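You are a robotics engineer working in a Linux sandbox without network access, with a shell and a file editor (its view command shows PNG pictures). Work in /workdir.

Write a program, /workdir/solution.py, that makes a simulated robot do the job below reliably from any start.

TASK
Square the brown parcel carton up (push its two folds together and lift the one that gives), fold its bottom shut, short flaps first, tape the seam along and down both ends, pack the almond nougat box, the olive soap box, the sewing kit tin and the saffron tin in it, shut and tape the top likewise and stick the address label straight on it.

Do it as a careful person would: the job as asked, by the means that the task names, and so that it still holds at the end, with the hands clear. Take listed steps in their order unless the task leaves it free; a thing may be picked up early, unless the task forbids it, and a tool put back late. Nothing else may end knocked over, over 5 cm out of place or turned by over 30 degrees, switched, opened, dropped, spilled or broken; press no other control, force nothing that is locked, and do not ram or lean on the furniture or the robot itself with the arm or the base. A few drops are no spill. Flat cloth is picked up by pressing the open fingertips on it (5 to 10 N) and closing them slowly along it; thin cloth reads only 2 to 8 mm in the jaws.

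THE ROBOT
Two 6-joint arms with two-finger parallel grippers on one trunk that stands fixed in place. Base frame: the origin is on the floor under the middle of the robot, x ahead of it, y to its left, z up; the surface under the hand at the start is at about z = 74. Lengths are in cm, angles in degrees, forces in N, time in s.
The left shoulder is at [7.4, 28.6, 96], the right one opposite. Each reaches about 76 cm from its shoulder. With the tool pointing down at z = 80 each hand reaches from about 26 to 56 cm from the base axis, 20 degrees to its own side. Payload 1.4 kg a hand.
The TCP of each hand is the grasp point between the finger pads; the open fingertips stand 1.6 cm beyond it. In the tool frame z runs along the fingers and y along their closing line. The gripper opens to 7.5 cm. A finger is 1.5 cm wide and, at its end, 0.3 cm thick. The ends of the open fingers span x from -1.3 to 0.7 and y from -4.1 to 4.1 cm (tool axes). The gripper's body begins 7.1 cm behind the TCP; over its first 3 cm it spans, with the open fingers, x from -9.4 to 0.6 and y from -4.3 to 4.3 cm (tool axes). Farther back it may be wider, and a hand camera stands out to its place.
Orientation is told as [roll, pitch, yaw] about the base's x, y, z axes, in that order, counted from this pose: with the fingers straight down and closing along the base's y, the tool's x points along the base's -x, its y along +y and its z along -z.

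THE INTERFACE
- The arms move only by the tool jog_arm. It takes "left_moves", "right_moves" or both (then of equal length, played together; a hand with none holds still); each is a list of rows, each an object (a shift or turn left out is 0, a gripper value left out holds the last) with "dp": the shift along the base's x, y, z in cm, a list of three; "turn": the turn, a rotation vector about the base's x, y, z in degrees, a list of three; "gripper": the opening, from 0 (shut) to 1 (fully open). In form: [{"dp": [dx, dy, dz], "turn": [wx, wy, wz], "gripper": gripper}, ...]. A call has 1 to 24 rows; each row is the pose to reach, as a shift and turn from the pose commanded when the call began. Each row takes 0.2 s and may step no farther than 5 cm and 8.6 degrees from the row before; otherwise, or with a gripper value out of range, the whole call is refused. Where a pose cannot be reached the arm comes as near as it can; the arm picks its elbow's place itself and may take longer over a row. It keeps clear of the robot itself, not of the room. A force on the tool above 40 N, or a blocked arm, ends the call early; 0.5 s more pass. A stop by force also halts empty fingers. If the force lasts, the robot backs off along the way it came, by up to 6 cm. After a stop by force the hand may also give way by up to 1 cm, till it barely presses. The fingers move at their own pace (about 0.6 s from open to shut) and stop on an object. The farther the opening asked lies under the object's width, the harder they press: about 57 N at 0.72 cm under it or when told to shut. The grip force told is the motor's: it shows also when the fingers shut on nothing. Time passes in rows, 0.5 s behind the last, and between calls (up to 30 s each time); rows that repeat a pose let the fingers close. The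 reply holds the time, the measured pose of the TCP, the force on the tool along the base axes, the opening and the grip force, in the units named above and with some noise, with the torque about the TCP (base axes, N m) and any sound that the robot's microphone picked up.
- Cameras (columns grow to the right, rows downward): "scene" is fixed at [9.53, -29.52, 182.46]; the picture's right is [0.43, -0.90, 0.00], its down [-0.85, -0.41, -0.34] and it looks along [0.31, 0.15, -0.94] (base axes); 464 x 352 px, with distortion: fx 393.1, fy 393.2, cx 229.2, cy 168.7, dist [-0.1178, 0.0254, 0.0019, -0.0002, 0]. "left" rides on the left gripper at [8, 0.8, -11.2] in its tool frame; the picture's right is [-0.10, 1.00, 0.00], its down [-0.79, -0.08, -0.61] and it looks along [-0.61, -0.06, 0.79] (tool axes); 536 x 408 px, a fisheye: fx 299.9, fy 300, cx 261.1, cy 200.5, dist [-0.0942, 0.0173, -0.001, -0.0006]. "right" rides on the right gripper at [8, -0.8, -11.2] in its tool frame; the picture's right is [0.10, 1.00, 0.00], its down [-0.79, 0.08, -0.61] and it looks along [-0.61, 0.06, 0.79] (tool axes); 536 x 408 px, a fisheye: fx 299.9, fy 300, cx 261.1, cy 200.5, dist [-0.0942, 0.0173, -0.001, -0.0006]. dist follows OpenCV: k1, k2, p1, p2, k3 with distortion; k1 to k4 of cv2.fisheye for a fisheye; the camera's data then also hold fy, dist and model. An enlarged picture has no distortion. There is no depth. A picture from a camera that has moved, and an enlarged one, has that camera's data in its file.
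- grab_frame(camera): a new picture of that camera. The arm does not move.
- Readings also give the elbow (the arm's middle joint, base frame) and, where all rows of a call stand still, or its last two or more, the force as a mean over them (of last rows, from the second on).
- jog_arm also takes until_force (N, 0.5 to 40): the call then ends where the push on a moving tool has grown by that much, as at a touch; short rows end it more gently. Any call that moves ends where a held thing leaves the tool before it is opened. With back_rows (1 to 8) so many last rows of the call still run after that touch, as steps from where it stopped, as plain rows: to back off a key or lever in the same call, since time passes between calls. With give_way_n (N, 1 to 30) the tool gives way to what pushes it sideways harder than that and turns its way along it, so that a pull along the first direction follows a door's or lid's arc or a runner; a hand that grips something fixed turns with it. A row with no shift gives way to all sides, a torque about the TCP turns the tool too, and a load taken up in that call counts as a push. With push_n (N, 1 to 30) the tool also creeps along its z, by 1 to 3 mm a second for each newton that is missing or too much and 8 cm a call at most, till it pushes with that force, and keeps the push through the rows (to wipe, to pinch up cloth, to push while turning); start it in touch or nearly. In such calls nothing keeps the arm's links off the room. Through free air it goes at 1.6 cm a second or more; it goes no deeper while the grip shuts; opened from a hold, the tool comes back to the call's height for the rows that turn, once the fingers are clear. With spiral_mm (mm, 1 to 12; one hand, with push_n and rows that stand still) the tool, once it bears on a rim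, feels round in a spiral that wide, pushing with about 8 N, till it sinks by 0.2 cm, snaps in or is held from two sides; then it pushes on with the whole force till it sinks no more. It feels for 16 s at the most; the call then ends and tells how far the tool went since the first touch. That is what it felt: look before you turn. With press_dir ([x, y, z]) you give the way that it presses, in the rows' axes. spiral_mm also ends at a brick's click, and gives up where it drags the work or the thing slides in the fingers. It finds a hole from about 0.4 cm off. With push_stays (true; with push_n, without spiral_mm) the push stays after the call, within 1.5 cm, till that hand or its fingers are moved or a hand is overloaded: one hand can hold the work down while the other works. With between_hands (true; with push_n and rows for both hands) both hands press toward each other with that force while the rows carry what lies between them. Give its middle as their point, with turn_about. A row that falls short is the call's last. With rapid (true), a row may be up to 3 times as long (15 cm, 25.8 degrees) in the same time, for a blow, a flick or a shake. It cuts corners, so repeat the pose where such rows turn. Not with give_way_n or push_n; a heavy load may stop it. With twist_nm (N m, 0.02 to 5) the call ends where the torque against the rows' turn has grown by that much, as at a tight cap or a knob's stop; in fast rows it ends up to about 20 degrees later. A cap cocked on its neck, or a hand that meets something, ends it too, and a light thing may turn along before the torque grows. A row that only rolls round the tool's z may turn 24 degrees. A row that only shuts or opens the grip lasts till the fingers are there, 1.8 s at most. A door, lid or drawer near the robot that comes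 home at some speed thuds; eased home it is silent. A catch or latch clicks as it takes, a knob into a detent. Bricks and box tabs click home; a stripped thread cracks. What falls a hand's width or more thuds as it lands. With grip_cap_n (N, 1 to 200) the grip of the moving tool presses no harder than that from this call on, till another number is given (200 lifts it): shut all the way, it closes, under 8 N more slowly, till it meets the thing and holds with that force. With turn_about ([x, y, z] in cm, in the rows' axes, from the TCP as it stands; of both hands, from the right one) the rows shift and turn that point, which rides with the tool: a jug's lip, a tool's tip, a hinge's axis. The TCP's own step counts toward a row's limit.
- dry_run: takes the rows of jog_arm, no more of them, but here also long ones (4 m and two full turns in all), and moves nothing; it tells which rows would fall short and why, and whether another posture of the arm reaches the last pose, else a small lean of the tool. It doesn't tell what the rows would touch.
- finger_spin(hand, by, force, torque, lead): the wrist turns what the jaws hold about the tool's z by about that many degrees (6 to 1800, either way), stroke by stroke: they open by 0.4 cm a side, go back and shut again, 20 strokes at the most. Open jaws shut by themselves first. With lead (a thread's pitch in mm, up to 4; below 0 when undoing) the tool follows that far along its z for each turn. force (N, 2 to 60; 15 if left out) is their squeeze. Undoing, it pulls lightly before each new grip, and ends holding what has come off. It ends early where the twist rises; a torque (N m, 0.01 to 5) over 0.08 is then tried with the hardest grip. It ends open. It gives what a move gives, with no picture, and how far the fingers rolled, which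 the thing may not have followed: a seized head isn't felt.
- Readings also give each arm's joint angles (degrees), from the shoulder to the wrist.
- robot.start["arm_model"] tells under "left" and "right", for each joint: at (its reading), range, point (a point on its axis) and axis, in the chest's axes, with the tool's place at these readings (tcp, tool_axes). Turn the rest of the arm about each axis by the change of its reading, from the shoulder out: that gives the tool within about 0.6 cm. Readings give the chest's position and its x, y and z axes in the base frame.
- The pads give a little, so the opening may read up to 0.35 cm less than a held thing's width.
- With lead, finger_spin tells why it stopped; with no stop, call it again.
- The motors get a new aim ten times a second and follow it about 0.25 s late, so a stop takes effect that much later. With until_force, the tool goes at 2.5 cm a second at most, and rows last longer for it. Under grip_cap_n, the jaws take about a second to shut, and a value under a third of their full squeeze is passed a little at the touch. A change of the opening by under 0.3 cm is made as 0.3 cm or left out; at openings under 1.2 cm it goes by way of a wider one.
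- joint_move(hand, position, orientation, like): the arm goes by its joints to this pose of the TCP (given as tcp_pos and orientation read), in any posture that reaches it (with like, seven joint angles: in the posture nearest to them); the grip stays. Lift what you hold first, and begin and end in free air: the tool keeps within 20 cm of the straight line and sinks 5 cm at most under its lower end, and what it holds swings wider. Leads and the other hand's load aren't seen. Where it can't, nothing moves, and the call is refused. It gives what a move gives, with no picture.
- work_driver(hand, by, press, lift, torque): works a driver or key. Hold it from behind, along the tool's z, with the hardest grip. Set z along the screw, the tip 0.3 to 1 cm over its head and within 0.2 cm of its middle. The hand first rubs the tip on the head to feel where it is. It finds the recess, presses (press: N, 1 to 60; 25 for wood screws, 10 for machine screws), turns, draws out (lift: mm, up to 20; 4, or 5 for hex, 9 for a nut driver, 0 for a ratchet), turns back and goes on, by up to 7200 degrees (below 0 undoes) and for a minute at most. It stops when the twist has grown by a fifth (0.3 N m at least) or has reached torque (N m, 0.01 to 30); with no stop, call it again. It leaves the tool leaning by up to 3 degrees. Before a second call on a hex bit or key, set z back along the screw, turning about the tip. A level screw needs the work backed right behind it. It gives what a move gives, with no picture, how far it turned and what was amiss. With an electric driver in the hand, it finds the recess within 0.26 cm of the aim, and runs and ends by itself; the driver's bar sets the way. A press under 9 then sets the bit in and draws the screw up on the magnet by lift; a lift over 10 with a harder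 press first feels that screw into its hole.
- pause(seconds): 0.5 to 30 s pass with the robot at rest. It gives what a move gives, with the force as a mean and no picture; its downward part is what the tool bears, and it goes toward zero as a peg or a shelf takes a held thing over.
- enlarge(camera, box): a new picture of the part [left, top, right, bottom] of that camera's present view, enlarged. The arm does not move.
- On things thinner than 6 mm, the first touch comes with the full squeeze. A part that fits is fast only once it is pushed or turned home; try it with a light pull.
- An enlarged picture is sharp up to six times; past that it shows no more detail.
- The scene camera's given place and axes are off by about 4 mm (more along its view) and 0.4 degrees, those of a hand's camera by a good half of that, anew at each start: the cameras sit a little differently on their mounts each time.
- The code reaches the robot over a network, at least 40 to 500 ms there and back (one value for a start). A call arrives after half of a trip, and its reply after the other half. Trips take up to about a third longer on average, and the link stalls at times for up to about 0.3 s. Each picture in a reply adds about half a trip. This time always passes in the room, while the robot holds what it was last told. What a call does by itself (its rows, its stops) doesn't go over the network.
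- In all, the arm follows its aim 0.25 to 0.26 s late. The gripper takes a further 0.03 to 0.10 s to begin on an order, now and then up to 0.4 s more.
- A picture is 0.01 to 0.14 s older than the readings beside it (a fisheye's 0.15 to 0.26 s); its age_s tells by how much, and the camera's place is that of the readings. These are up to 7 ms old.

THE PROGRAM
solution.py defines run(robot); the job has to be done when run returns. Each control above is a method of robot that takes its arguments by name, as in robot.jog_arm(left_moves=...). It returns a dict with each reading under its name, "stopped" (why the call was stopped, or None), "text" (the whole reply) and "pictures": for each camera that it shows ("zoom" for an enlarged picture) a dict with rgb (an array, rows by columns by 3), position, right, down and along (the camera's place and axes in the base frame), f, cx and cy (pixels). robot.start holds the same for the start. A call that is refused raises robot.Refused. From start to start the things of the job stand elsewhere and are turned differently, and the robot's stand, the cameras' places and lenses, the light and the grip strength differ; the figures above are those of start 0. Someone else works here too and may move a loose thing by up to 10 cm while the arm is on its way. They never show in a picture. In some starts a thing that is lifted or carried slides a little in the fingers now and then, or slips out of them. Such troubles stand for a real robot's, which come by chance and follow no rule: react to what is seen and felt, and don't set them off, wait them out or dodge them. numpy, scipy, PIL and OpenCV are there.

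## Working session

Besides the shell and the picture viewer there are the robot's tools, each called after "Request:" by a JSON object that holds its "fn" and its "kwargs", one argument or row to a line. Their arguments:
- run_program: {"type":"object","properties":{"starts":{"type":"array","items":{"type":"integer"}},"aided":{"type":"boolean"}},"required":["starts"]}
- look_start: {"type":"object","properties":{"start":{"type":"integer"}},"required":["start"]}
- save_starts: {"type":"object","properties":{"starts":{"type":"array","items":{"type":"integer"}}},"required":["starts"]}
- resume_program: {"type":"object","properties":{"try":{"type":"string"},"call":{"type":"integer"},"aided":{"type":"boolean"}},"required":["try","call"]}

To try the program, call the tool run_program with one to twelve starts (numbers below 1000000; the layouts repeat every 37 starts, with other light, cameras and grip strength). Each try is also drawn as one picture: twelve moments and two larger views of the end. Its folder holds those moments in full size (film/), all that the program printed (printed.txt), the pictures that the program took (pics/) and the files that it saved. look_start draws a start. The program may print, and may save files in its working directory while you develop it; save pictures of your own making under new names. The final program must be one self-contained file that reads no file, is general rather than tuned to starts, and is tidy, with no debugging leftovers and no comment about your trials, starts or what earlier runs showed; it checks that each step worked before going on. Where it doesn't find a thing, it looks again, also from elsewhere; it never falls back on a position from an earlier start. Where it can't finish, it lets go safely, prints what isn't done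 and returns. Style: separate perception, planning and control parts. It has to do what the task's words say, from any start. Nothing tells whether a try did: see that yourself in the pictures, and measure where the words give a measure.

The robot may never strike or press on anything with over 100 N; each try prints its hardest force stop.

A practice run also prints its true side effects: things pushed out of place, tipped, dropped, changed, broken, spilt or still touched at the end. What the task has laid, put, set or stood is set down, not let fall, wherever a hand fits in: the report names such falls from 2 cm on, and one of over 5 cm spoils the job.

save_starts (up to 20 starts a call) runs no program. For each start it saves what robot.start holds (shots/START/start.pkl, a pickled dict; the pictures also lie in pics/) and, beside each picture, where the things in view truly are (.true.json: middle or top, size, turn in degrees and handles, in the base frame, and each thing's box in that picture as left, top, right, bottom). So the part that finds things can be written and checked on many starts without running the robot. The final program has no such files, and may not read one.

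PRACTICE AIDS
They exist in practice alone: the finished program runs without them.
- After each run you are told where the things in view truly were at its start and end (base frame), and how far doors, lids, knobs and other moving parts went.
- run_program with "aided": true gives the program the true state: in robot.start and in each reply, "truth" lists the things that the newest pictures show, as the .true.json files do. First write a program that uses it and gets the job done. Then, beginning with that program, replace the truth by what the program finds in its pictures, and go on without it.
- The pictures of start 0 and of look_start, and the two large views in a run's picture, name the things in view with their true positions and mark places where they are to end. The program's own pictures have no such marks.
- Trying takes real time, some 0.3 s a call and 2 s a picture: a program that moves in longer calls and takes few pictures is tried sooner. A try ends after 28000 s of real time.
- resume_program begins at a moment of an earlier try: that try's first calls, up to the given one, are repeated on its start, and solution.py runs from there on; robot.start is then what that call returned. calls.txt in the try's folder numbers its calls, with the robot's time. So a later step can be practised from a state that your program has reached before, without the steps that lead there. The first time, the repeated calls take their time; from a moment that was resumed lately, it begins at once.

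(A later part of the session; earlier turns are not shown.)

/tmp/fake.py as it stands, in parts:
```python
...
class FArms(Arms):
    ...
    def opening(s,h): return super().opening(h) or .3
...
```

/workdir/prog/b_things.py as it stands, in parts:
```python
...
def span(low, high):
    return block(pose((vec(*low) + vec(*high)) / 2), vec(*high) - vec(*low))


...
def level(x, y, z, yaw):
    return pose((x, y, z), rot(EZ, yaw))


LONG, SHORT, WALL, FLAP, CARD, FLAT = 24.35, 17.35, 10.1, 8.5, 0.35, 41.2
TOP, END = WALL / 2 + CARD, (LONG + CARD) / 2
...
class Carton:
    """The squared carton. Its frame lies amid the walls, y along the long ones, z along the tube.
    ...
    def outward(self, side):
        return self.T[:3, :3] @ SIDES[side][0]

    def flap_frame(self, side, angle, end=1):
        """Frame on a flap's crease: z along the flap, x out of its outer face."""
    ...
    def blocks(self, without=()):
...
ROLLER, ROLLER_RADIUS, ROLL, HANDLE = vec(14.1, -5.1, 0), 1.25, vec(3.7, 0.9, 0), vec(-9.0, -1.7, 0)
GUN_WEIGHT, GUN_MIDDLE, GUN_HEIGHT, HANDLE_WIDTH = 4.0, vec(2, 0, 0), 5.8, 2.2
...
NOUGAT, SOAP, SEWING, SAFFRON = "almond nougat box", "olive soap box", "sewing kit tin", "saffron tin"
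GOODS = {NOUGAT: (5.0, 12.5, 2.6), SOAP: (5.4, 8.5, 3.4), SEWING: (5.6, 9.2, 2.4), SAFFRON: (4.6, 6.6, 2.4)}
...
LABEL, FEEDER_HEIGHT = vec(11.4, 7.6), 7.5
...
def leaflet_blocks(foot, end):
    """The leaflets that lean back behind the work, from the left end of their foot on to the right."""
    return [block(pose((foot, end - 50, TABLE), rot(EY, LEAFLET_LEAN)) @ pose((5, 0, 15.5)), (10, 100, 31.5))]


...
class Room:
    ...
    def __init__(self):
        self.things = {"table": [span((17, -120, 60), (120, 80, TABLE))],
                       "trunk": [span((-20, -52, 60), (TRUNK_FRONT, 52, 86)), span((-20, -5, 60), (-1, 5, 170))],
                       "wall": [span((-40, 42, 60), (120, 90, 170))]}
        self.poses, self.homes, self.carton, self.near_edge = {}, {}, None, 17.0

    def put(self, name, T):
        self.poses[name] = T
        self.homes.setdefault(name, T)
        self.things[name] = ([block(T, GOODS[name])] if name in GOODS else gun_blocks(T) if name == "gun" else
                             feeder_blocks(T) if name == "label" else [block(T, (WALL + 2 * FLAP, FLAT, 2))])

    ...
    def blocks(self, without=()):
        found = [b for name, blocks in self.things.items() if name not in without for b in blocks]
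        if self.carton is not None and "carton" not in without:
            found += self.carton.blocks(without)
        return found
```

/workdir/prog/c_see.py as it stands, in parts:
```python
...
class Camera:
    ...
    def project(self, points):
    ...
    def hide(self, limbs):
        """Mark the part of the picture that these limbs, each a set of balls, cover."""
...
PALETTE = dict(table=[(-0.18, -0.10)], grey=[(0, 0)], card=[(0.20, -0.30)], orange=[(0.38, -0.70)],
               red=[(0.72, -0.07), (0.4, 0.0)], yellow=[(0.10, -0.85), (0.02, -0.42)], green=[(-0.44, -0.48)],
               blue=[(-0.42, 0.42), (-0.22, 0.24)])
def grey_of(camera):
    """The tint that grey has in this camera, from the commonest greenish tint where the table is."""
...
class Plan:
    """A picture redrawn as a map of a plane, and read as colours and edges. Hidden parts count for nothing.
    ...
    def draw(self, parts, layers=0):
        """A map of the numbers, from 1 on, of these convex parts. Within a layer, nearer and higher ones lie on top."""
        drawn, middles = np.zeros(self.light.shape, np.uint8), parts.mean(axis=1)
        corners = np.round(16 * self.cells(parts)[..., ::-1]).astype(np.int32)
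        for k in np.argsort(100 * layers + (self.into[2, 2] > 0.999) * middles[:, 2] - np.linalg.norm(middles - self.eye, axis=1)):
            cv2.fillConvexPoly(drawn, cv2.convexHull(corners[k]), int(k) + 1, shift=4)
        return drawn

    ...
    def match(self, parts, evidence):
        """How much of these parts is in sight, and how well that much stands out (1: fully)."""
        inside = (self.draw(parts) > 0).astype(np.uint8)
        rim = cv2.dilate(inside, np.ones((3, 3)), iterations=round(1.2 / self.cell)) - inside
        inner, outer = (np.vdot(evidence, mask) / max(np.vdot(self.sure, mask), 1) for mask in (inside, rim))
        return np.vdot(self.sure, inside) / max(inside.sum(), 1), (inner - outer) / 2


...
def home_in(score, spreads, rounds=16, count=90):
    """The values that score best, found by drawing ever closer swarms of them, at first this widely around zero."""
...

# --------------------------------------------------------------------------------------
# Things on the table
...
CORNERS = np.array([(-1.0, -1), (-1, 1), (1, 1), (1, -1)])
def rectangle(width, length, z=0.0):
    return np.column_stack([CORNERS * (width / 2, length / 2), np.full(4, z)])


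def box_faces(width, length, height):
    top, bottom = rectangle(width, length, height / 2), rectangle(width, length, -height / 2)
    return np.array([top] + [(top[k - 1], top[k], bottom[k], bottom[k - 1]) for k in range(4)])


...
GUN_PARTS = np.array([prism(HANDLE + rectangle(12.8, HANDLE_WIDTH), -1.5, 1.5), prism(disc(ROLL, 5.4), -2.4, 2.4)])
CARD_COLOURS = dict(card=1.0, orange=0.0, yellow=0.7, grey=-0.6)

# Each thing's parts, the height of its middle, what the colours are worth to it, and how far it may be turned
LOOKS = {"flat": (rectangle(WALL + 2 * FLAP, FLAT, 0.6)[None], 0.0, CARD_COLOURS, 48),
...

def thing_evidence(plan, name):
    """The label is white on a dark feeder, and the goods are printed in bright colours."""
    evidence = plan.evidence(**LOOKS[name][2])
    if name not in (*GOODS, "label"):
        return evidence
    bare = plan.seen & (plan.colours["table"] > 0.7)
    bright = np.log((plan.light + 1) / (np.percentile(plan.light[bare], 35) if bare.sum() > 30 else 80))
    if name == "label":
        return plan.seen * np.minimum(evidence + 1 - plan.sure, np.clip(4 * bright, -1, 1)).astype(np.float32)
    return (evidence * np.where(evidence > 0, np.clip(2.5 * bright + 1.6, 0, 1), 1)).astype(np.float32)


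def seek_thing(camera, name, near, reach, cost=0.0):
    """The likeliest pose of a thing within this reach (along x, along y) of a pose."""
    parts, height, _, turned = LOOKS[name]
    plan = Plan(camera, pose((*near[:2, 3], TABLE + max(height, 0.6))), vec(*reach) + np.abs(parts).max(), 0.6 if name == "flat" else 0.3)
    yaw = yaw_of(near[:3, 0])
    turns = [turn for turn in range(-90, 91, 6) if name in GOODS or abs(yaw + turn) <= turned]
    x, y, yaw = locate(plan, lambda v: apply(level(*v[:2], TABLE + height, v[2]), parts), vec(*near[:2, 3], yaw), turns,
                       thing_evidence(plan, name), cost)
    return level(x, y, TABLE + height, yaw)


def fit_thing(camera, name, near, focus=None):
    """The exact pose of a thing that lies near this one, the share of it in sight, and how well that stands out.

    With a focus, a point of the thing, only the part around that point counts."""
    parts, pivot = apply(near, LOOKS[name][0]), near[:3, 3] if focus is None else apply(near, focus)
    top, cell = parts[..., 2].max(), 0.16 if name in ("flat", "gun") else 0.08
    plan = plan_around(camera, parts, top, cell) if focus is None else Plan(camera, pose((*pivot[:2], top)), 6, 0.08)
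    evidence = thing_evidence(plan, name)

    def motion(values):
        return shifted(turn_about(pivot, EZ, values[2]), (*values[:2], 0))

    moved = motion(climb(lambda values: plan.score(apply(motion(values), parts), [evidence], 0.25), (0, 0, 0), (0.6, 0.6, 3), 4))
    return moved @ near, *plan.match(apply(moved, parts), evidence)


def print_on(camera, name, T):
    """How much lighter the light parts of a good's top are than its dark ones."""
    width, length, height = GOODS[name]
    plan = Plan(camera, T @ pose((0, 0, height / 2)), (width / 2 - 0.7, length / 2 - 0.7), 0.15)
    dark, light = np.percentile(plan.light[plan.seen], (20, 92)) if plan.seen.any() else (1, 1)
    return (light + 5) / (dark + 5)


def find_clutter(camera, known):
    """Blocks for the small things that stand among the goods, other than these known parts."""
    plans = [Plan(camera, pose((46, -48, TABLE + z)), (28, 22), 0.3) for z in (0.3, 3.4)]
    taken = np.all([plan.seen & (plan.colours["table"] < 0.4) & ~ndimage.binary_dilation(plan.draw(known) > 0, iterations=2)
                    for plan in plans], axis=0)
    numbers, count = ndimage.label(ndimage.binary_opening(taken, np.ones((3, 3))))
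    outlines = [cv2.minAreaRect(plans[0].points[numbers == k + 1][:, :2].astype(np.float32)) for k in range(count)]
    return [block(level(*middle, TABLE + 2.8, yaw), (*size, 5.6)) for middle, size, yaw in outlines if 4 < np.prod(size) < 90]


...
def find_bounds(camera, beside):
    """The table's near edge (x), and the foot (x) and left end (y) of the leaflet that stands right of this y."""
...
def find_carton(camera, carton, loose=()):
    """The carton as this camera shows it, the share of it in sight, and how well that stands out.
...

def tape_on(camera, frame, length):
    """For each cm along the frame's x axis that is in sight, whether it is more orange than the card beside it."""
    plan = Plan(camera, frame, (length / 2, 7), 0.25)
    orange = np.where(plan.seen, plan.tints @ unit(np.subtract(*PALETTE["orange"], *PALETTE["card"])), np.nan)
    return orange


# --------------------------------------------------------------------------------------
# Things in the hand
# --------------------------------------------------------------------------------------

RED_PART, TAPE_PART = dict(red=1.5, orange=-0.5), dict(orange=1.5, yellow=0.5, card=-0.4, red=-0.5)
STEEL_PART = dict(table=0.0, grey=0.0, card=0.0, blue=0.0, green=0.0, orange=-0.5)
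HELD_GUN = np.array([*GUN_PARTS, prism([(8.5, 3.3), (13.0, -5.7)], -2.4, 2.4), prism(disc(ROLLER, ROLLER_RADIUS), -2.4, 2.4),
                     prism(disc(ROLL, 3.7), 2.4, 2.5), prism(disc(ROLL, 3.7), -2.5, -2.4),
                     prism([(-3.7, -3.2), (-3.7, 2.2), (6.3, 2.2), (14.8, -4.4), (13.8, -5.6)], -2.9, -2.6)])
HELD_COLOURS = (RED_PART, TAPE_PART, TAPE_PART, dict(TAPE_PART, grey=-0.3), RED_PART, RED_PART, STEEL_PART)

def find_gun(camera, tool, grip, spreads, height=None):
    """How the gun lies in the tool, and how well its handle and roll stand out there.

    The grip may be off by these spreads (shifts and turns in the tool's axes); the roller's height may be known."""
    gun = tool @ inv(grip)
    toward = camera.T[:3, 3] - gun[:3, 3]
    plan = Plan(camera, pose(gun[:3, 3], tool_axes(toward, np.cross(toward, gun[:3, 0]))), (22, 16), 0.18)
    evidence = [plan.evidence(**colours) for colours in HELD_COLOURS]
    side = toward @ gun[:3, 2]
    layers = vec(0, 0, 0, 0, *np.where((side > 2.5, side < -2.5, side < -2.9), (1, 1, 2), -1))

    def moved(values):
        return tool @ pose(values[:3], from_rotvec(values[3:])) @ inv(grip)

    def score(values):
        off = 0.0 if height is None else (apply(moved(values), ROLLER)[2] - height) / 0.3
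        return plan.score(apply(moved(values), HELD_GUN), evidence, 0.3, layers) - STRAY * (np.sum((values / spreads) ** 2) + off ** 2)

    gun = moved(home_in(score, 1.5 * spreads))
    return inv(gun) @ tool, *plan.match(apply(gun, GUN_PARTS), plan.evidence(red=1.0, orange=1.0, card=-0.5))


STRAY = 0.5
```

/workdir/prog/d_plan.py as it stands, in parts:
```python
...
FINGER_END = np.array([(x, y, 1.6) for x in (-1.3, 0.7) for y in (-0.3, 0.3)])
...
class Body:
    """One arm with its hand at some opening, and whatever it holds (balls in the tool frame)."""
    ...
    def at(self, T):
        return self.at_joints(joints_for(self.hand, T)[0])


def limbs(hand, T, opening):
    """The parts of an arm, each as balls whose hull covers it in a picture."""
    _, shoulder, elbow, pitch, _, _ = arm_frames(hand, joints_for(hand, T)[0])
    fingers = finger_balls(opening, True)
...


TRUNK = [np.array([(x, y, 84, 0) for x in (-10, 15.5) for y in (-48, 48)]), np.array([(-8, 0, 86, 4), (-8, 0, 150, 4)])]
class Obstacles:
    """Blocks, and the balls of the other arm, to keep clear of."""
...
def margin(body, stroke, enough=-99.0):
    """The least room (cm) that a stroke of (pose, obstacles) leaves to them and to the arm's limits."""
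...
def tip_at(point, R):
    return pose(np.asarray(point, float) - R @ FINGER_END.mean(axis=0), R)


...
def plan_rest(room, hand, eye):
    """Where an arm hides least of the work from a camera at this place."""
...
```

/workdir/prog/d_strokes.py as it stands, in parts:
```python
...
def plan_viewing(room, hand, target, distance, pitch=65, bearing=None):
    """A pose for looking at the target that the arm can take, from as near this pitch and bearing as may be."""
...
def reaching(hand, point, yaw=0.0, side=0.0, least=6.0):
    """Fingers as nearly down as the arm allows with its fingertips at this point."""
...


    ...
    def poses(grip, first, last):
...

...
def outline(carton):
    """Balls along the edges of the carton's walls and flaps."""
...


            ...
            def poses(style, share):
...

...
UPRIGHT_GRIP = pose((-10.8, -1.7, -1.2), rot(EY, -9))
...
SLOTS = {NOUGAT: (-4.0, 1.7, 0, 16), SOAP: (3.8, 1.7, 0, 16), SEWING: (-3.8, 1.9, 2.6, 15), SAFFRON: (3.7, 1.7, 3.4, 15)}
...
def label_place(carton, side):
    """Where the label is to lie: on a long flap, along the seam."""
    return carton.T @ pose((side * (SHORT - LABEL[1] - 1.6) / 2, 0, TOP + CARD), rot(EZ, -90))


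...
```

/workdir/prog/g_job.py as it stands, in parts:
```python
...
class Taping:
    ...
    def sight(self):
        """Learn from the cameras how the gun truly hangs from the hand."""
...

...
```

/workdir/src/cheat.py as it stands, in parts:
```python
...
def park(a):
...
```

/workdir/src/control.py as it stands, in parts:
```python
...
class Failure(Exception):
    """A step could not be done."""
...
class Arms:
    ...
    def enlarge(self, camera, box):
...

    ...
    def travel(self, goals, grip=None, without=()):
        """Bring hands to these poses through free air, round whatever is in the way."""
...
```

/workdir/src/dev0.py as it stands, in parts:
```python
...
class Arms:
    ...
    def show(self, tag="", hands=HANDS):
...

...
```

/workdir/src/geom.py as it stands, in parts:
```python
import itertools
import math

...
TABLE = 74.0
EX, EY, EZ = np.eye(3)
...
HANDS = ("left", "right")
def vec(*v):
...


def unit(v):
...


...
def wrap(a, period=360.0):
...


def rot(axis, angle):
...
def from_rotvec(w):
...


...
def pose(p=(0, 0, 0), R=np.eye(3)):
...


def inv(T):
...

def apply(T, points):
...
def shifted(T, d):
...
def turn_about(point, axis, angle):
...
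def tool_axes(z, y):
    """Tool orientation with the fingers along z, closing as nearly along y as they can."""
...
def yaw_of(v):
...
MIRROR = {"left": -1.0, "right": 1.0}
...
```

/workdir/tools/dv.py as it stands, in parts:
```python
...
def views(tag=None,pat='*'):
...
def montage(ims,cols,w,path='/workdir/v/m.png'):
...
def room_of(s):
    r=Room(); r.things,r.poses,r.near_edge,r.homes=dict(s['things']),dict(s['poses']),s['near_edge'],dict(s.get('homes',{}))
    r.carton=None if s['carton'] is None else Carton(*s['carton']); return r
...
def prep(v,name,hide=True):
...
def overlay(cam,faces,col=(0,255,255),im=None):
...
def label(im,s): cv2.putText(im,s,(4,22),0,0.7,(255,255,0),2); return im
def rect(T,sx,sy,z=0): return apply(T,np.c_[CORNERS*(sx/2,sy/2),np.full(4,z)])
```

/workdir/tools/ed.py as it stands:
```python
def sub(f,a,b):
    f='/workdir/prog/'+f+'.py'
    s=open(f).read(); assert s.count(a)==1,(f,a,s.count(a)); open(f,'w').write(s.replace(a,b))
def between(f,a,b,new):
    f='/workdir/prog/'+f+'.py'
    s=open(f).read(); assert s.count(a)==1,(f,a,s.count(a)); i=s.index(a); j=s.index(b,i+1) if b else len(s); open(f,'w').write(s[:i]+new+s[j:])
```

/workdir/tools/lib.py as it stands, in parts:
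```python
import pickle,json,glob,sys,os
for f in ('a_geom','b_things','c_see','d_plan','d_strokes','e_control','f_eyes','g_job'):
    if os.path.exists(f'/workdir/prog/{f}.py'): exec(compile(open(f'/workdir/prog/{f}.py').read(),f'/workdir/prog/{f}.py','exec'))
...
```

```bash
cd /workdir; export OMP_NUM_THREADS=1 OPENBLAS_NUM_THREADS=1; cat > /tmp/e.py <<'E'
exec(open('/workdir/tools/ed.py').read())
between('c_see','def print_on(','def find_clutter','''def lightness(camera, name, T):
    """How light a good's top is against the table around it."""
    width, length, height = GOODS[name]
    plan = Plan(camera, T @ pose((0, 0, height / 2)), (width / 2 + 3, length / 2 + 3), 0.2)
    top = plan.seen & (plan.draw(apply(T, [rectangle(width - 1, length - 1, height / 2)])) > 0)
    bare = plan.seen & (plan.colours["table"] > 0.7)
    return np.median(plan.light[top]) / (np.median(plan.light[bare]) + 1) if top.any() and bare.any() else 1.0


def spot_thing(camera, name, near, reach, cost=0.0):
    """The pose of a thing, if the camera shows it well within this reach of a pose. It is turned no farther than need be."""
    T, share, contrast = fit_thing(camera, name, seek_thing(camera, name, near, reach, cost))
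    if share < 0.45 or contrast < LOOKS[name].contrast or (name == SEWING and lightness(camera, name, T) < 0.72):
        return None
    return T @ level(0, 0, 0, 180 * (name in GOODS and T[:3, 0] @ near[:3, 0] < 0))


''')
between('c_see',"# Each thing's parts, the",'def thing_evidence','''# A thing's parts, the height of its middle, what the colours are worth to it, its farthest turn and its least contrast
Look = collections.namedtuple("Look", "parts height colours turn contrast")
LOOKS = {"flat": Look(rectangle(WALL + 2 * FLAP, FLAT, 0.6)[None], 0.0, CARD_COLOURS, 48, 0.5),
         "gun": Look(GUN_PARTS, GUN_HEIGHT / 2, dict(red=1.5, orange=1.0, yellow=0.0, card=-0.5), 48, 0.55),
         "handle": Look(GUN_PARTS[:1], GUN_HEIGHT / 2, dict(red=1.0), 48, 0.5),
         "label": Look(rectangle(*LABEL)[None], FEEDER_HEIGHT, dict(grey=1.0, blue=0.0), 48, 0.15),
         **{name: Look(box_faces(*GOODS[name]), GOODS[name][2] / 2, {"grey": 0.1, "card": -0.5, "orange": -0.5, colour: 1.5}, 180, 0.3)
            for name, colour in ((NOUGAT, "yellow"), (SOAP, "green"), (SEWING, "blue"), (SAFFRON, "red"))}}


''')
sub('c_see','LOOKS[name][2])','LOOKS[name].colours)')
sub('c_see','parts, height, _, turned = LOOKS[name]','parts, height, _, turned, _ = LOOKS[name]')
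sub('c_see','if name in GOODS or abs(yaw + turn) <= turned]','if abs(wrap(yaw + turn)) <= turned]')
sub('c_see','apply(near, LOOKS[name][0])','apply(near, LOOKS[name].parts)')
sub('a_geom','import itertools\n','import collections\nimport itertools\n')
between('c_see','def tape_on(','# ------------------------------','''def tape_on(camera, frame, length):
    """Where tape lies along a frame's x axis: for each cm in sight its middle (y), or nan where there is none."""
    plan = Plan(camera, frame, (length / 2, 6.5), 0.25)
    orange, middles = plan.tints @ unit(np.subtract(*PALETTE["orange"], *PALETTE["card"])), []
    card = plan.seen & (plan.colours["card"] + plan.colours["orange"] > 0.4)
    for row, seen, on_card in list(zip(orange, plan.seen, card))[2::4]:
        if seen[8:-8].all():
            taped = np.flatnonzero(on_card & (row > np.percentile(row[on_card], 25) + 0.1)) if on_card.any() else []
            middles.append(np.median(taped) * plan.cell + plan.low[1] if 13 < len(taped) < 26 else np.nan)
    return vec(*middles)


''')
between('c_see','def find_gun(',None,'''def find_gun(camera, tool, grip, spreads, height=None):
    """How the gun lies in the tool, the share of it in sight, and how well that stands out.

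    The grip may be off by these spreads (shifts and turns in the tool's axes); the roller's height may be known."""
    gun = tool @ inv(grip)
    middle, half, cell = (tool[:3, 3], (12, 5), 0.08) if camera.fisheye else (gun[:3, 3], (22, 16), 0.18)
    toward = camera.T[:3, 3] - middle
    plan = Plan(camera, pose(middle, tool_axes(toward, np.cross(toward, gun[:3, 0]))), half, cell)
    evidence = [plan.evidence(**colours) for colours in HELD_COLOURS]
    side = apply(inv(gun), camera.T[:3, 3])[2]
    layers = vec(0, 0, 0, 0, *np.where((side > 2.5, side < -2.5, side < -2.9), (1, 1, 2), -1))

    def moved(values):
        return tool @ pose(values[:3], from_rotvec(values[3:])) @ inv(grip)

    def score(values):
        off = 0.0 if height is None else (apply(moved(values), ROLLER)[2] - height) / 0.3
        return plan.score(apply(moved(values), HELD_GUN), evidence, 0.3, layers) - 2.8 * cell * (np.sum((values / spreads) ** 2) + off ** 2)

    gun = moved(home_in(score, 1.5 * spreads))
    return inv(gun) @ tool, *plan.match(apply(gun, GUN_PARTS), plan.evidence(red=1.0, orange=1.0, card=-0.5))


def find_held_label(camera, near):
    """The shift and turn of a drooping label from the level pose that its pinched end was thought to have.

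    Also the share of it in sight, and how well that stands out."""
    plan = Plan(camera, pose(near[:3, 3] - 2 * EZ), 14, 0.12)
    evidence, pinch = plan.evidence(grey=1.0, blue=0.5), apply(near, (1.5 - LABEL[0] / 2, 0, 0))

    def shape(values):
        droop = turn_about(pinch, near[:3, 1], 32 + values[3])
        return apply(shifted(turn_about(pinch, EZ, values[2]), (*values[:2], 0)) @ droop @ near, LOOKS["label"].parts)

    spreads = vec(1.5, 1.5, 6, 12)
    values = home_in(lambda values: plan.score(shape(values), [evidence], 0.3) - 0.5 * np.sum((values / spreads) ** 2), spreads, 12)
    return shifted(turn_about(pinch, EZ, values[2]), (*values[:2], 0)), *plan.match(shape(values), evidence)
''')
sub('b_things','        self.homes.setdefault(name, T)\n','')
sub('b_things','''        self.poses, self.homes, self.carton, self.near_edge = {}, {}, None, 17.0''','''        self.poses, self.carton, self.near_edge, self.gun_home = {}, None, 17.0, None''')
E
python3 /tmp/e.py; cat > prog/f_eyes.py <<'E'


# ======================================================================================
# Looking: which pictures are taken, and what the room's record learns from them
# ======================================================================================

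# The hand that handles each thing, the middle of the part of the table where it is sought, and that part's reach
HAUNTS = {"gun": ("left", (50, 27), (18, 16)), "label": ("left", (48, 45), (18, 14)), "flat": ("right", (42, -8), (16, 22)),
          **dict.fromkeys(GOODS, ("right", (46, -35), (28, 28)))}


class Eyes:
    """Takes pictures and keeps the room's record in step with what they show."""

    def __init__(self, arms):
        self.arms, self.room = arms, arms.room
        self.greys, self.offset = {}, np.zeros(3)
        self.scene = self.look("scene")

    def prepared(self, camera, name):
        if name not in self.greys:
            self.greys[name] = grey_of(camera)
        camera.grey = self.greys[name]
        camera.T[:3, 3] += self.offset * (name == "scene")
        camera.hide(TRUNK)
        for hand in HANDS:
            camera.hide(limbs(hand, self.arms.at(hand), self.arms.opening(hand))[:3 if hand == name else None])
        return camera

    def look(self, name):
        return self.prepared(self.arms.look(name), name)

    def zoom(self, points, spare):
        """An enlarged scene picture of these points and of so many pixels around them."""
        pixels, size = self.scene.project(points), vec(*self.scene.rgb.shape[1::-1])
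        box = *np.clip(pixels.min(axis=0) - spare, 0, size - 40), *np.clip(pixels.max(axis=0) + spare, 40, size)
        return self.prepared(self.arms.enlarge("scene", box), "scene")

    def look_at(self, hand, target, distance, *view):
        self.arms.travel({hand: plan_viewing(self.room, hand, target, distance, *view)}, grip={hand: 7.5})
        return self.look(hand)

    def note(self, name, T):
        if T is not None:
            self.room.put(name, T)
        return T

    # The things on the table

    def haunt(self, name):
        _, middle, reach = HAUNTS[name]
        if name == "label" and "gun" in self.room.poses:
            middle, reach = self.room.poses["gun"][:2, 3] + (-2, 16), (14, 8)
        return level(*middle, TABLE, 0), reach

    def find(self, name, camera=None):
        """Seek a thing with the scene camera and, failing that, with a hand's camera from several places."""
        hand, (near, reach) = HAUNTS[name][0], self.haunt(name)
        camera = camera or self.zoom(apply(near, rectangle(*2 * vec(*reach) + np.abs(LOOKS[name].parts).max())), 8)
        found = spot_thing(camera, name, near, reach)
        if found is not None:
            return self.note(name, found)
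        for shift in ((0, 0), *CORNERS / 2):
            target = near[:3, 3] + (*np.multiply(shift, reach), 3)
            found = spot_thing(self.look_at(hand, target, 30), name, pose(target), (14, 14))
            if found is not None:
                return self.note(name, found)
        raise Failure(f"the {name} is nowhere to be seen")

    def bounds(self, camera):
        room = self.room
        beside = room.poses["gun"][1, 3] if "gun" in room.poses else 22
        room.near_edge, foot, end = find_bounds(camera, beside)
        room.things["leaflet"] = leaflet_blocks(foot, end)
        room.things["wall"] = [span((-40, beside + 25, 60), (120, 100, 170))]

    def survey(self):
        """Find the bounds of the workplace and all the things, from behind arms that hide as little as may be."""
        arms, room = self.arms, self.room
        for name in ("gun", "label"):
            self.note(name, spot_thing(self.scene, name, *self.haunt(name)))
        self.bounds(self.scene)
        arms.rests = {hand: plan_rest(room, hand, self.scene.T[:3, 3]) for hand in HANDS}
        arms.park()
        self.find("flat")
        self.calibrate()
        arms.park()
        whole = self.look("scene")
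        self.find("gun")
        self.bounds(whole)
        self.find("label")
        self.goods(GOODS)

    def goods(self, names):
        """Find these goods, and whatever else stands among them."""
        near, reach = self.haunt(NOUGAT)
        camera = self.zoom(apply(near, rectangle(*2 * vec(*reach))), 8)
        for name in names:
            self.find(name, camera)
        known = [apply(T, LOOKS[name].parts) for name, T in self.room.poses.items() if name in (*GOODS, "flat") and name in self.room.things]
        self.room.things["clutter"] = find_clutter(camera, np.vstack(known))

    def calibrate(self):
        """Learn how far the scene camera is off, from where the hands' cameras see the flat carton's corners."""
        gaps = []
        for end in (-1, 1):
            corners = {hand: vec(end * (WALL / 2 + FLAP), -MIRROR[hand] * FLAT / 2, 0.6) for hand in HANDS}
            points = {hand: apply(self.room.poses["flat"], corner + (-2, 0, 5)) for hand, corner in corners.items()}
            goals = {hand: tip_at(point, reaching(hand, point, least=0)) for hand, point in points.items()}
            obstacles = Obstacles(self.room.blocks())
            goals = {hand: T for hand, T in goals.items() if margin(Body(hand, 7.5), [(T, obstacles)]) > 1}
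            if goals:
                self.arms.travel(goals, grip=dict.fromkeys(goals, 7.5))
                flat = self.flat()
            for hand in goals:
                seen, share, contrast = fit_thing(self.look(hand), "flat", flat, corners[hand])
                gap = apply(seen - flat, corners[hand])
                if share > 0.5 and contrast > 0.6 and np.linalg.norm(gap) < 4:
                    gaps.append(gap)
        self.offset = np.median(gaps + [np.zeros(3)] * (len(gaps) < 3), axis=0)
        self.room.put("flat", shifted(self.room.poses["flat"], self.offset))

    def flat(self):
        near = self.room.poses["flat"]
        found = spot_thing(self.zoom(apply(near, LOOKS["flat"].parts[0]), 35), "flat", near, (14, 14), 0.5)
        if found is None:
            self.arms.park()
            return self.find("flat")
        return self.note("flat", found)

    def close_look(self, hand, name):
        """The pose of a thing near where it was, as this hand's camera shows it; None if it does not."""
        part = "handle" if name == "gun" else name
        return self.note(name, spot_thing(self.look(hand), part, self.room.poses[name], (12, 12), 0.3))

    # The carton

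    def carton(self, *hands, loose=()):
        """Park the hands (both, if none is named) and find the carton. The angles of loose flaps are taken as seen."""
        self.arms.park(*hands)
        old = self.room.carton
        for attempt in range(4):
            camera = (self.zoom(outline(old)[:, :3], (14, 60)[attempt]) if attempt < 2 else
                      self.look_at("right", old.T[:3, 3], 38, (65, 45)[attempt - 2]))
            found, share, contrast = find_carton(camera, old, loose)
            if share > 0.4 and contrast > 0.55:
                self.room.carton = Carton(found.place, {**old.upper, **{side: found.upper[side] for side in loose}}, old.lower, found.skew)
                return camera
        raise Failure("the carton is not to be seen as it should be")

    def bottom_up(self, camera):
        """Whether the carton that was to be laid on its side still shows its tape on top."""
        standing = find_carton(camera, Carton((*self.room.carton.place[:3], 90), 90))[0]
        middles = tape_on(camera, standing.T @ level(0, 0, TOP + CARD, 90), LONG - 4)
        if len(middles) and np.mean(np.abs(middles) < 3) > 0.6:
            self.room.carton = Carton(standing.place, 90)
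            return True
        return False

    def tape(self):
        """What is amiss with the tape along the seam and down the ends, or None."""
        camera, carton = self.carton(), self.room.carton
        top = tape_on(camera, carton.T @ level(0, 0, TOP + CARD, 90), LONG - 4)
        if len(top) and np.mean(np.abs(top) < 1.9) < 0.85:
            return "along the seam"
        for hand in HANDS:
            wall = carton.flap_frame(hand, 0) @ pose((CARD / 2, 0, -2.5), rot(EY, 90))
            camera = self.look_at(hand, wall[:3, 3], 24, 40, yaw_of(-carton.outward(hand)))
            if np.sum(np.abs(tape_on(camera, wall, 9)) < 4.5) < 2:
                return f"down the {hand} end"
        return None

    def packed(self, name):
        """Whether the right hand's camera shows this good in the carton."""
        across, along, height, _ = SLOTS[name]
        slot = self.room.carton.T @ pose((across, along, height + 2 - WALL / 2))
        plan = Plan(self.look("right"), slot, (6, 9), 0.2)
        return np.sum(thing_evidence(plan, name) > 0.4) * plan.cell ** 2 > 3

    # Things in the left hand

    def gun_grip(self):
        """How the gun has come to hang in the fingers."""
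        grip, _, contrast = find_gun(self.look("left"), self.arms.at("left"), UPRIGHT_GRIP, vec(2, 0.1, 0.6, 1, 6, 1))
        return grip if contrast > 0.3 else UPRIGHT_GRIP

    def sight_gun(self, grip, spreads, height=None):
        """The grip that makes the arm's readings agree with where the scene camera sees the gun."""
        tool = self.arms.at("left")
        camera = self.zoom(apply(tool @ inv(grip), HELD_GUN.reshape(-1, 3)), 22)
        seen, share, contrast = find_gun(camera, tool, grip, spreads, height)
        return seen if share > 0.25 and contrast > 0.25 else grip

    def held_label(self, near):
        """The motion from this level pose to the label's in the hand; None if it is not in sight."""
        motion, share, contrast = find_held_label(self.zoom(apply(near, rectangle(22, 22, -3)), 6), near)
        return motion if share > 0.5 and contrast > 0.45 else None

    def stuck_label(self, place):
        """The label's pose on the parcel, near this one; None if it is not there."""
        camera = self.zoom(outline(self.room.carton)[:, :3], 14)
        seen, share, contrast = fit_thing(camera, "stuck", place)
        return place if share < 0.5 else seen if contrast > 0.45 else None
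E
cat > /tmp/e.py <<'E'
exec(open('/workdir/tools/ed.py').read())
sub('c_see','''         **{name: Look(box''','''         "stuck": Look(rectangle(*LABEL)[None], 2 * TOP, dict(grey=1.0, blue=0.5), 180, 0.45),
         **{name: Look(box''')
E
python3 /tmp/e.py; cat > /tmp/t.py <<'E'
exec(open('/workdir/tools/dv.py').read())
for v in views('tape'):
    cam=prep(v,v['hand']); c=room_of(v['room']).carton; wall=c.flap_frame(v['hand'],0)@pose((CARD/2,0,-2.5),rot(EY,90)); print(v['start'],v['hand'][0],tape_on(cam,wall,9).round(1))
for v in views('packed'):
    cam=prep(v,'right'); c=room_of(v['room']).carton; s=''
    for name in GOODS:
        a,b,h,_=SLOTS[name]; plan=Plan(cam,c.T@pose((a,b,h+2-WALL/2)),(6,9),0.2); s+=' %.0f'%(np.sum(thing_evidence(plan,name)>0.4)*0.04)
    print(v['start'],v['name'][:4],s,end=' | ')
for v in views('label zoom'):
    cam=prep(v,'zoom'); t=v['truth'].get('address label'); c=room_of(v['room']).carton
    near=label_place(c,-1); tip=apply(v['at']['left'],FINGER_END.mean(0)); near=shifted(near,tip-apply(near,(1.5-5.7,0,0)))
    M,vis,q=find_held_label(cam,near); print('\n',v['start'],apply(M,tip)-tip,yaw_of(M[:3,0]),vis,q,t and (t['yaw']-c.yaw,t['tilt']))
for v in views('carton'):
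    if v['phase'].startswith('stick'):
        cam=prep(v,'zoom'); c=room_of(v['room']).carton; T,vis,q=fit_thing(cam,'stuck',label_place(c,-1)); print(v['start'],apply(inv(c.T),T[:3,3]),yaw_of(T[:3,0])-c.yaw,vis,q)
E
sed -i "s/r.things,r.poses,r.near_edge,r.homes=dict(s\['things'\]),dict(s\['poses'\]),s\['near_edge'\],dict(s.get('homes',{}))/r.things,r.poses,r.near_edge=dict(s['things']),dict(s['poses']),s['near_edge']/" tools/dv.py; python3 /tmp/t.py
```

```text
2 l [1.9 1.  0.6 0.8 0.9 1.  1.2 nan nan]
2 r [0.6 0.5 0.6 0.8 0.8 nan nan nan nan]
22 l [ nan  0.  -0.8  nan  nan  nan  nan  nan  nan]
22 r [-0.6 -0.8 -0.8 -0.8 -1.  -1.   nan  nan  nan]
33 l [ nan  nan -0.4 -0.4 -0.1  0.   nan  nan  nan]
33 r [-0.2  nan  nan  nan -1.  -0.6  0.1  nan  nan]
35 l [ nan -0.1  0.1  0.2  0.2  0.2  0.2  nan  nan]
35 r [0.4 0.4 0.4 0.4 0.4 0.4 0.4 0.4 nan]
35 l [nan nan nan nan nan nan nan nan nan]
35 r [0.2 0.1 0.1 0.1 0.1 0.1 0.1 0.1 0.1]
44 l [ 1.   0.  -0.1 -0.1 -0.1  0.   0.   nan  nan]
44 r [-0.5 -0.5 -0.6 -0.6 -0.6 -0.8 -0.8  nan  nan]
44 l [nan nan nan nan 0.6 0.5 0.2 0.1 0.2]
44 r [-1.  -1.2 -1.1 -1.1 -1.2 -1.2 -1.4 -1.4 -1.4]
47 l [ nan  nan -0.1 -0.2 -0.4 -0.4  0.2  nan  nan]
47 r [-0.6 -0.4 -0.5 -0.5 -0.5 -0.6 -0.6  nan  nan]
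53 l [ 3.1  nan -0.6 -0.6 -0.6 -0.9  nan  nan -3.2]
53 r [0.4 0.4 0.4 0.4 0.4 0.4 0.4 0.4 nan]
9 l [ 1.  -0.1  0.   0.1  0.1  0.1  0.   nan -4.6]
9 r [-0.8 -0.8 -0.8 -0.6  nan  nan  nan  nan  nan]
9 l [nan 0.8 nan nan nan nan nan 1.1 1.8]
9 r [-0.8 -0.8 -0.8 -0.6 -0.6 -0.6 -0.6 -0.6  nan]
2 almo  5 0 0 0 | 2 oliv  11 2 0 0 | 2 sewi  0 8 1 0 | 2 saff  0 0 4 13 | 35 almo  12 0 0 0 | 35 oliv  12 5 0 0 | 35 sewi  0 0 5 0 | 35 saff  0 0 7 10 | 44 almo  0 0 0 0 | 44 oliv  14 6 0 0 | 44 sewi  0 9 3 0 | 44 saff  0 0 9 16 | 47 almo  13 0 0 0 | 47 oliv  17 0 0 0 | 47 sewi  0 0 4 0 | 47 saff  2 0 4 4 | 9 almo  13 0 0 0 | 9 oliv  14 0 0 0 | 9 sewi  0 0 7 0 | 9 saff  0 0 3 3 | 
 35 [-0.57  0.15  0.  ] 0.5261223770498654 0.882215428879698 0.769106 (np.float64(178.57286232622224), 43)

 44 [1.53 1.17 0.  ] 0.6387125221848041 0.7938517179023508 0.7274854 (np.float64(179.09924971663565), 43)

 9 [-0.01 -0.01  0.  ] 0.021090748609500574 0.0 0.0 (np.float64(-168.14801779428112), 48)
35 [-4.9   0.07  5.75] -90.0 1.0 0.7778832
44 [-2.83  0.95  5.75] -91.12499999999999 1.0 0.7590475
9 [-3.48 -0.03  5.75] -90.0 0.0 0.4819693
```

```bash
cd /workdir; export OMP_NUM_THREADS=1 OPENBLAS_NUM_THREADS=1; cat > /tmp/t.py <<'E'
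exec(open('/workdir/tools/dv.py').read())
ims=[]
for v in views('tape'):
  if v['hand']=='left':
    cam=prep(v,v['hand']); c=room_of(v['room']).carton; wall=c.flap_frame(v['hand'],0)@pose((CARD/2,0,-2.5),rot(EY,90)); ims.append(label(overlay(cam,[rect(wall,9,13),rect(wall,5,4.8)]),f"{v['start']} {v['n']}"))
montage(ims,6,310)
E
python3 /tmp/t.py
```

```text
(no output)
```

View /workdir/v/m.png

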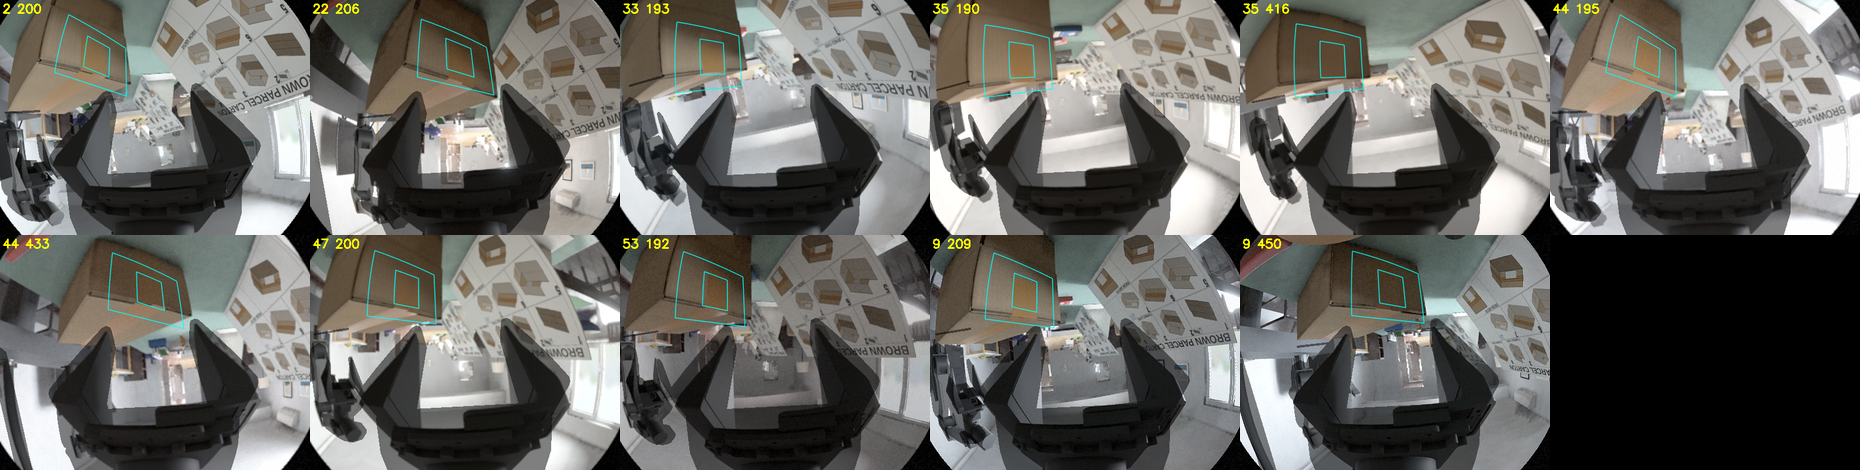

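```bash
cd /workdir; grep -h "(-12.[34], 0.5, -90\|(-12.[34], 5.5, -90.0, -44.0, 5" runs/133_*/log.txt | sed 's/|.*\]//' | cut -c1-120 | head -30; python3 tools/lg.py 133_start33 3 3 | cut -c1-140; cat tools/tr.py
```

```text
#### 133_start33
3 [109] gun [39.4 31.5 76.9] moved [0 0]
3 [121] (-13.30000000000001,0,0,-5,0,7) s -13.5 n -4.6 z 11.6 g -1 side -4 | read s -13.3 n -0.0 z 8.3 g -5 side 0 | box [-0 0 0] [90,84]
3 [124] grip [-7.2 0.0 1.7] [-0.5 -13.3 -4.5] 2.1
3 [126] (-12.30000000000001,-3,-90,-43,0,2.5) s -13.8 n -0.3 z 2.0 g -43 side -1 | read s -15.8 n -0.3 z 2.9 g -43 side -1 | box [-0 0 0] [9
3 [129] grip [-9.2 1.0 1.4] [-0.6 -14 -4.9] 2.1
3 [131] (-12.30000000000001,5.5,-90,-44,0,2.5) s -15.8 n 0.0 z -5.5 g -44 side -1 | read s -15.7 n -0.1 z -5.2 g -45 side -1 | box [-0 0 0] 
3 [133] (-12.30000000000001,5.5,-90,-44,0,2.5) s -16.0 n 0.1 z -5.5 g -44 side -1 | read s -15.8 n 0.1 z -5.3 g -45 side -1 | box [-0 0 0] [
3 [135] (-12.30000000000001,5.5,-90,-44,5) s -13.6 n -0.1 z -5.8 g -45 side -1 | read s -13.0 n -0.2 z -5.4 g -46 side -1 | box [-0 0 0] [90
3 [137] (-12.30000000000001,0.5,-90,-43,5) s -13.7 n -0.1 z -1.4 g -43 side -1 | read s -12.8 n -0.1 z -0.9 g -45 side -1 | box [-0 0 0] [90
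3 [139] (-10.80000000000001,0,0,-33,0,1.6) s -11.4 n 0.1 z 2.9 g -34 side -1 | read s -10.5 n 0.2 z 2.7 g -34 side -1 | box [-0 -0 -0.2] [90
3 [141] (np.float64(-10.80000000000001),0,0,-33,6) s -13.5 n 0.1 z -0.6 g -28 side -1 | read s -12.5 n -0.1 z -1.2 g -28 side -2 | box [-0.1
3 [143] (-10.0,0,0,-33,0,1.6) s -10.7 n 0.2 z 2.9 g -33 side -0 | read s -9.8 n 0.1 z 2.7 g -34 side -1 | box [-0.1 0.1 -0.2] [90,90] rip ri
3 [145] (np.float64(-10.0),0,0,-33,6) s -11.2 n 0.2 z 1.2 g -31 side -0 | read s -10.4 n -0.1 z 0.4 g -31 side -1 | box [-0.1 0.1 -0.2] [90,
3 [147] (-3,0,0,-22,6) s -4.6 n 0.4 z 1.1 g -21 side -0 | read s -3.7 n -0.2 z -0.3 g -21 side -2 | box [-0.1 0.1 -0.2] [90,90] rip rip rip
3 [152] grip [-7.7 0.6 1.6] [-0.5 -12.6 -4.3] 2.1
3 [154] (3,0,0,5,6) s 2.1 n -0.0 z 1.2 g 2 side -2 | read s 2.8 n -0.5 z -0.6 g 5 side -4 | box [-0.1 0.1 -0.2] [90,90] rip rip rip rip rip 
3 [157] grip [-6.7 -0.2 1.6] [-0.2 -12 -2.2] 2.1
3 [159] (9,0,0,36,6) s 9.3 n -1.2 z 1.1 g 30 side -4 | read s 8.9 n -0.6 z -1.1 g 36 side -4 | box [-0.1 0.1 -0.2] [90,90] rip rip rip rip r
3 [162] grip [-6.6 -1.4 1.6] [0.1 -14.2 0.7] 2.1
3 [164] (11.60000000000002,0,0,45,5) s 12.1 n -0.2 z 1.2 g 39 side -4 | read s 11.5 n -0.1 z -1.0 g 45 side -3 | box [-0.1 0.1 -0.2] [90,90]
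3 [166] (12.30000000000001,-1.5,90,47,0,2) s 15.8 n 0.8 z 1.6 g 40 side -3 | read s 15.3 n 1.2 z 1.1 g 46 side -1 | box [-0.1 0.1 -0.2] [90,
3 [168] (12.30000000000001,3.2,90,47,0,2) s 16.1 n 1.1 z -2.4 g 40 side -1 | read s 15.7 n 1.3 z -2.9 g 46 side -1 | box [-0.1 0 -0.2] [90,9
3 [170] (12.30000000000001,3.2,90,47,0,2) s 16.5 n -0.3 z -3.2 g 40 side -2 | read s 15.8 n 0.0 z -3.7 g 46 side -1 | box [-0.1 0 -0.2] [90,
3 HEARD 171 roll/roll snap,rip,snap,rip,snap
3 [172] (12.30000000000001,5.5,90,47,5) s 13.8 n -0.1 z -3.2 g 40 side -1 | read s 12.6 n 0.5 z -3.6 g 48 side -0 | box [0 -0 -0.2] [90,90] 
3 [174] (12.30000000000001,-9,90,15,0,2.5) s 17.8 n -0.2 z 9.2 g 9 side -0 | read s 16.3 n -0.3 z 8.7 g 15 side -1 | box [0 -0.1 -0.2] [90,9
3 [176] (-8,0,0,-8,0,7) s -7.0 n -0.5 z 7.7 g -10 side -1 | read s -7.5 n -0.6 z 7.8 g -9 side -1 | box [0 -0.1 -0.2] [90,90] rip rip rip ri
3 STOP 185 tape_seam/return_gun stopped in row 13 (left hand): the force on the tool passed its limit at 40 N (the readings are from after t
3 [191] tape_seam [41.0 -7.5 -57.2] moved [-0.6 -9.1 -11] c 89.6 {N90,L90,R98}
exec(open('/tmp/lib.py').read())
# tr.py run first last [hands] [c]
run=sorted(glob.glob(f'/workdir/runs/{sys.argv[1]}'+('' if 'start' in sys.argv[1] else '*')))[-1]; TR=pickle.load(open(run+'/trace.pkl','rb'))
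hs=[h for h in HANDS if h[0] in (sys.argv[4] if len(sys.argv)>4 else 'lr')]
for e in TR:
    if int(sys.argv[2])<=e['n']<=int(sys.argv[3]):
        C=np.eye(4)
        if len(sys.argv)>5: C=shifted(inv(Carton(*e['room']['carton']).T),-5.05*EZ)
        s=f"[{e['n']}] t{e['t']:.0f} {e['phase'].split('/')[-1][:10]}"
        for h in hs:
            T,A=C@e['at'][h],C@e['aim'][h]; f=lambda v:','.join(f'{x:.1f}' for x in v); g=lambda v:','.join(f'{x:.0f}' for x in v)
            s+=f" | {h[0]} tip {f(apply(T,(-.3,0,1.6)))} cmd {f(apply(A,(-.3,0,1.6)))} z({f(T[:3,2])}) F {g(C[:3,:3]@e['F'][h])} o{e['opening'][h]}"
        print(s)
```

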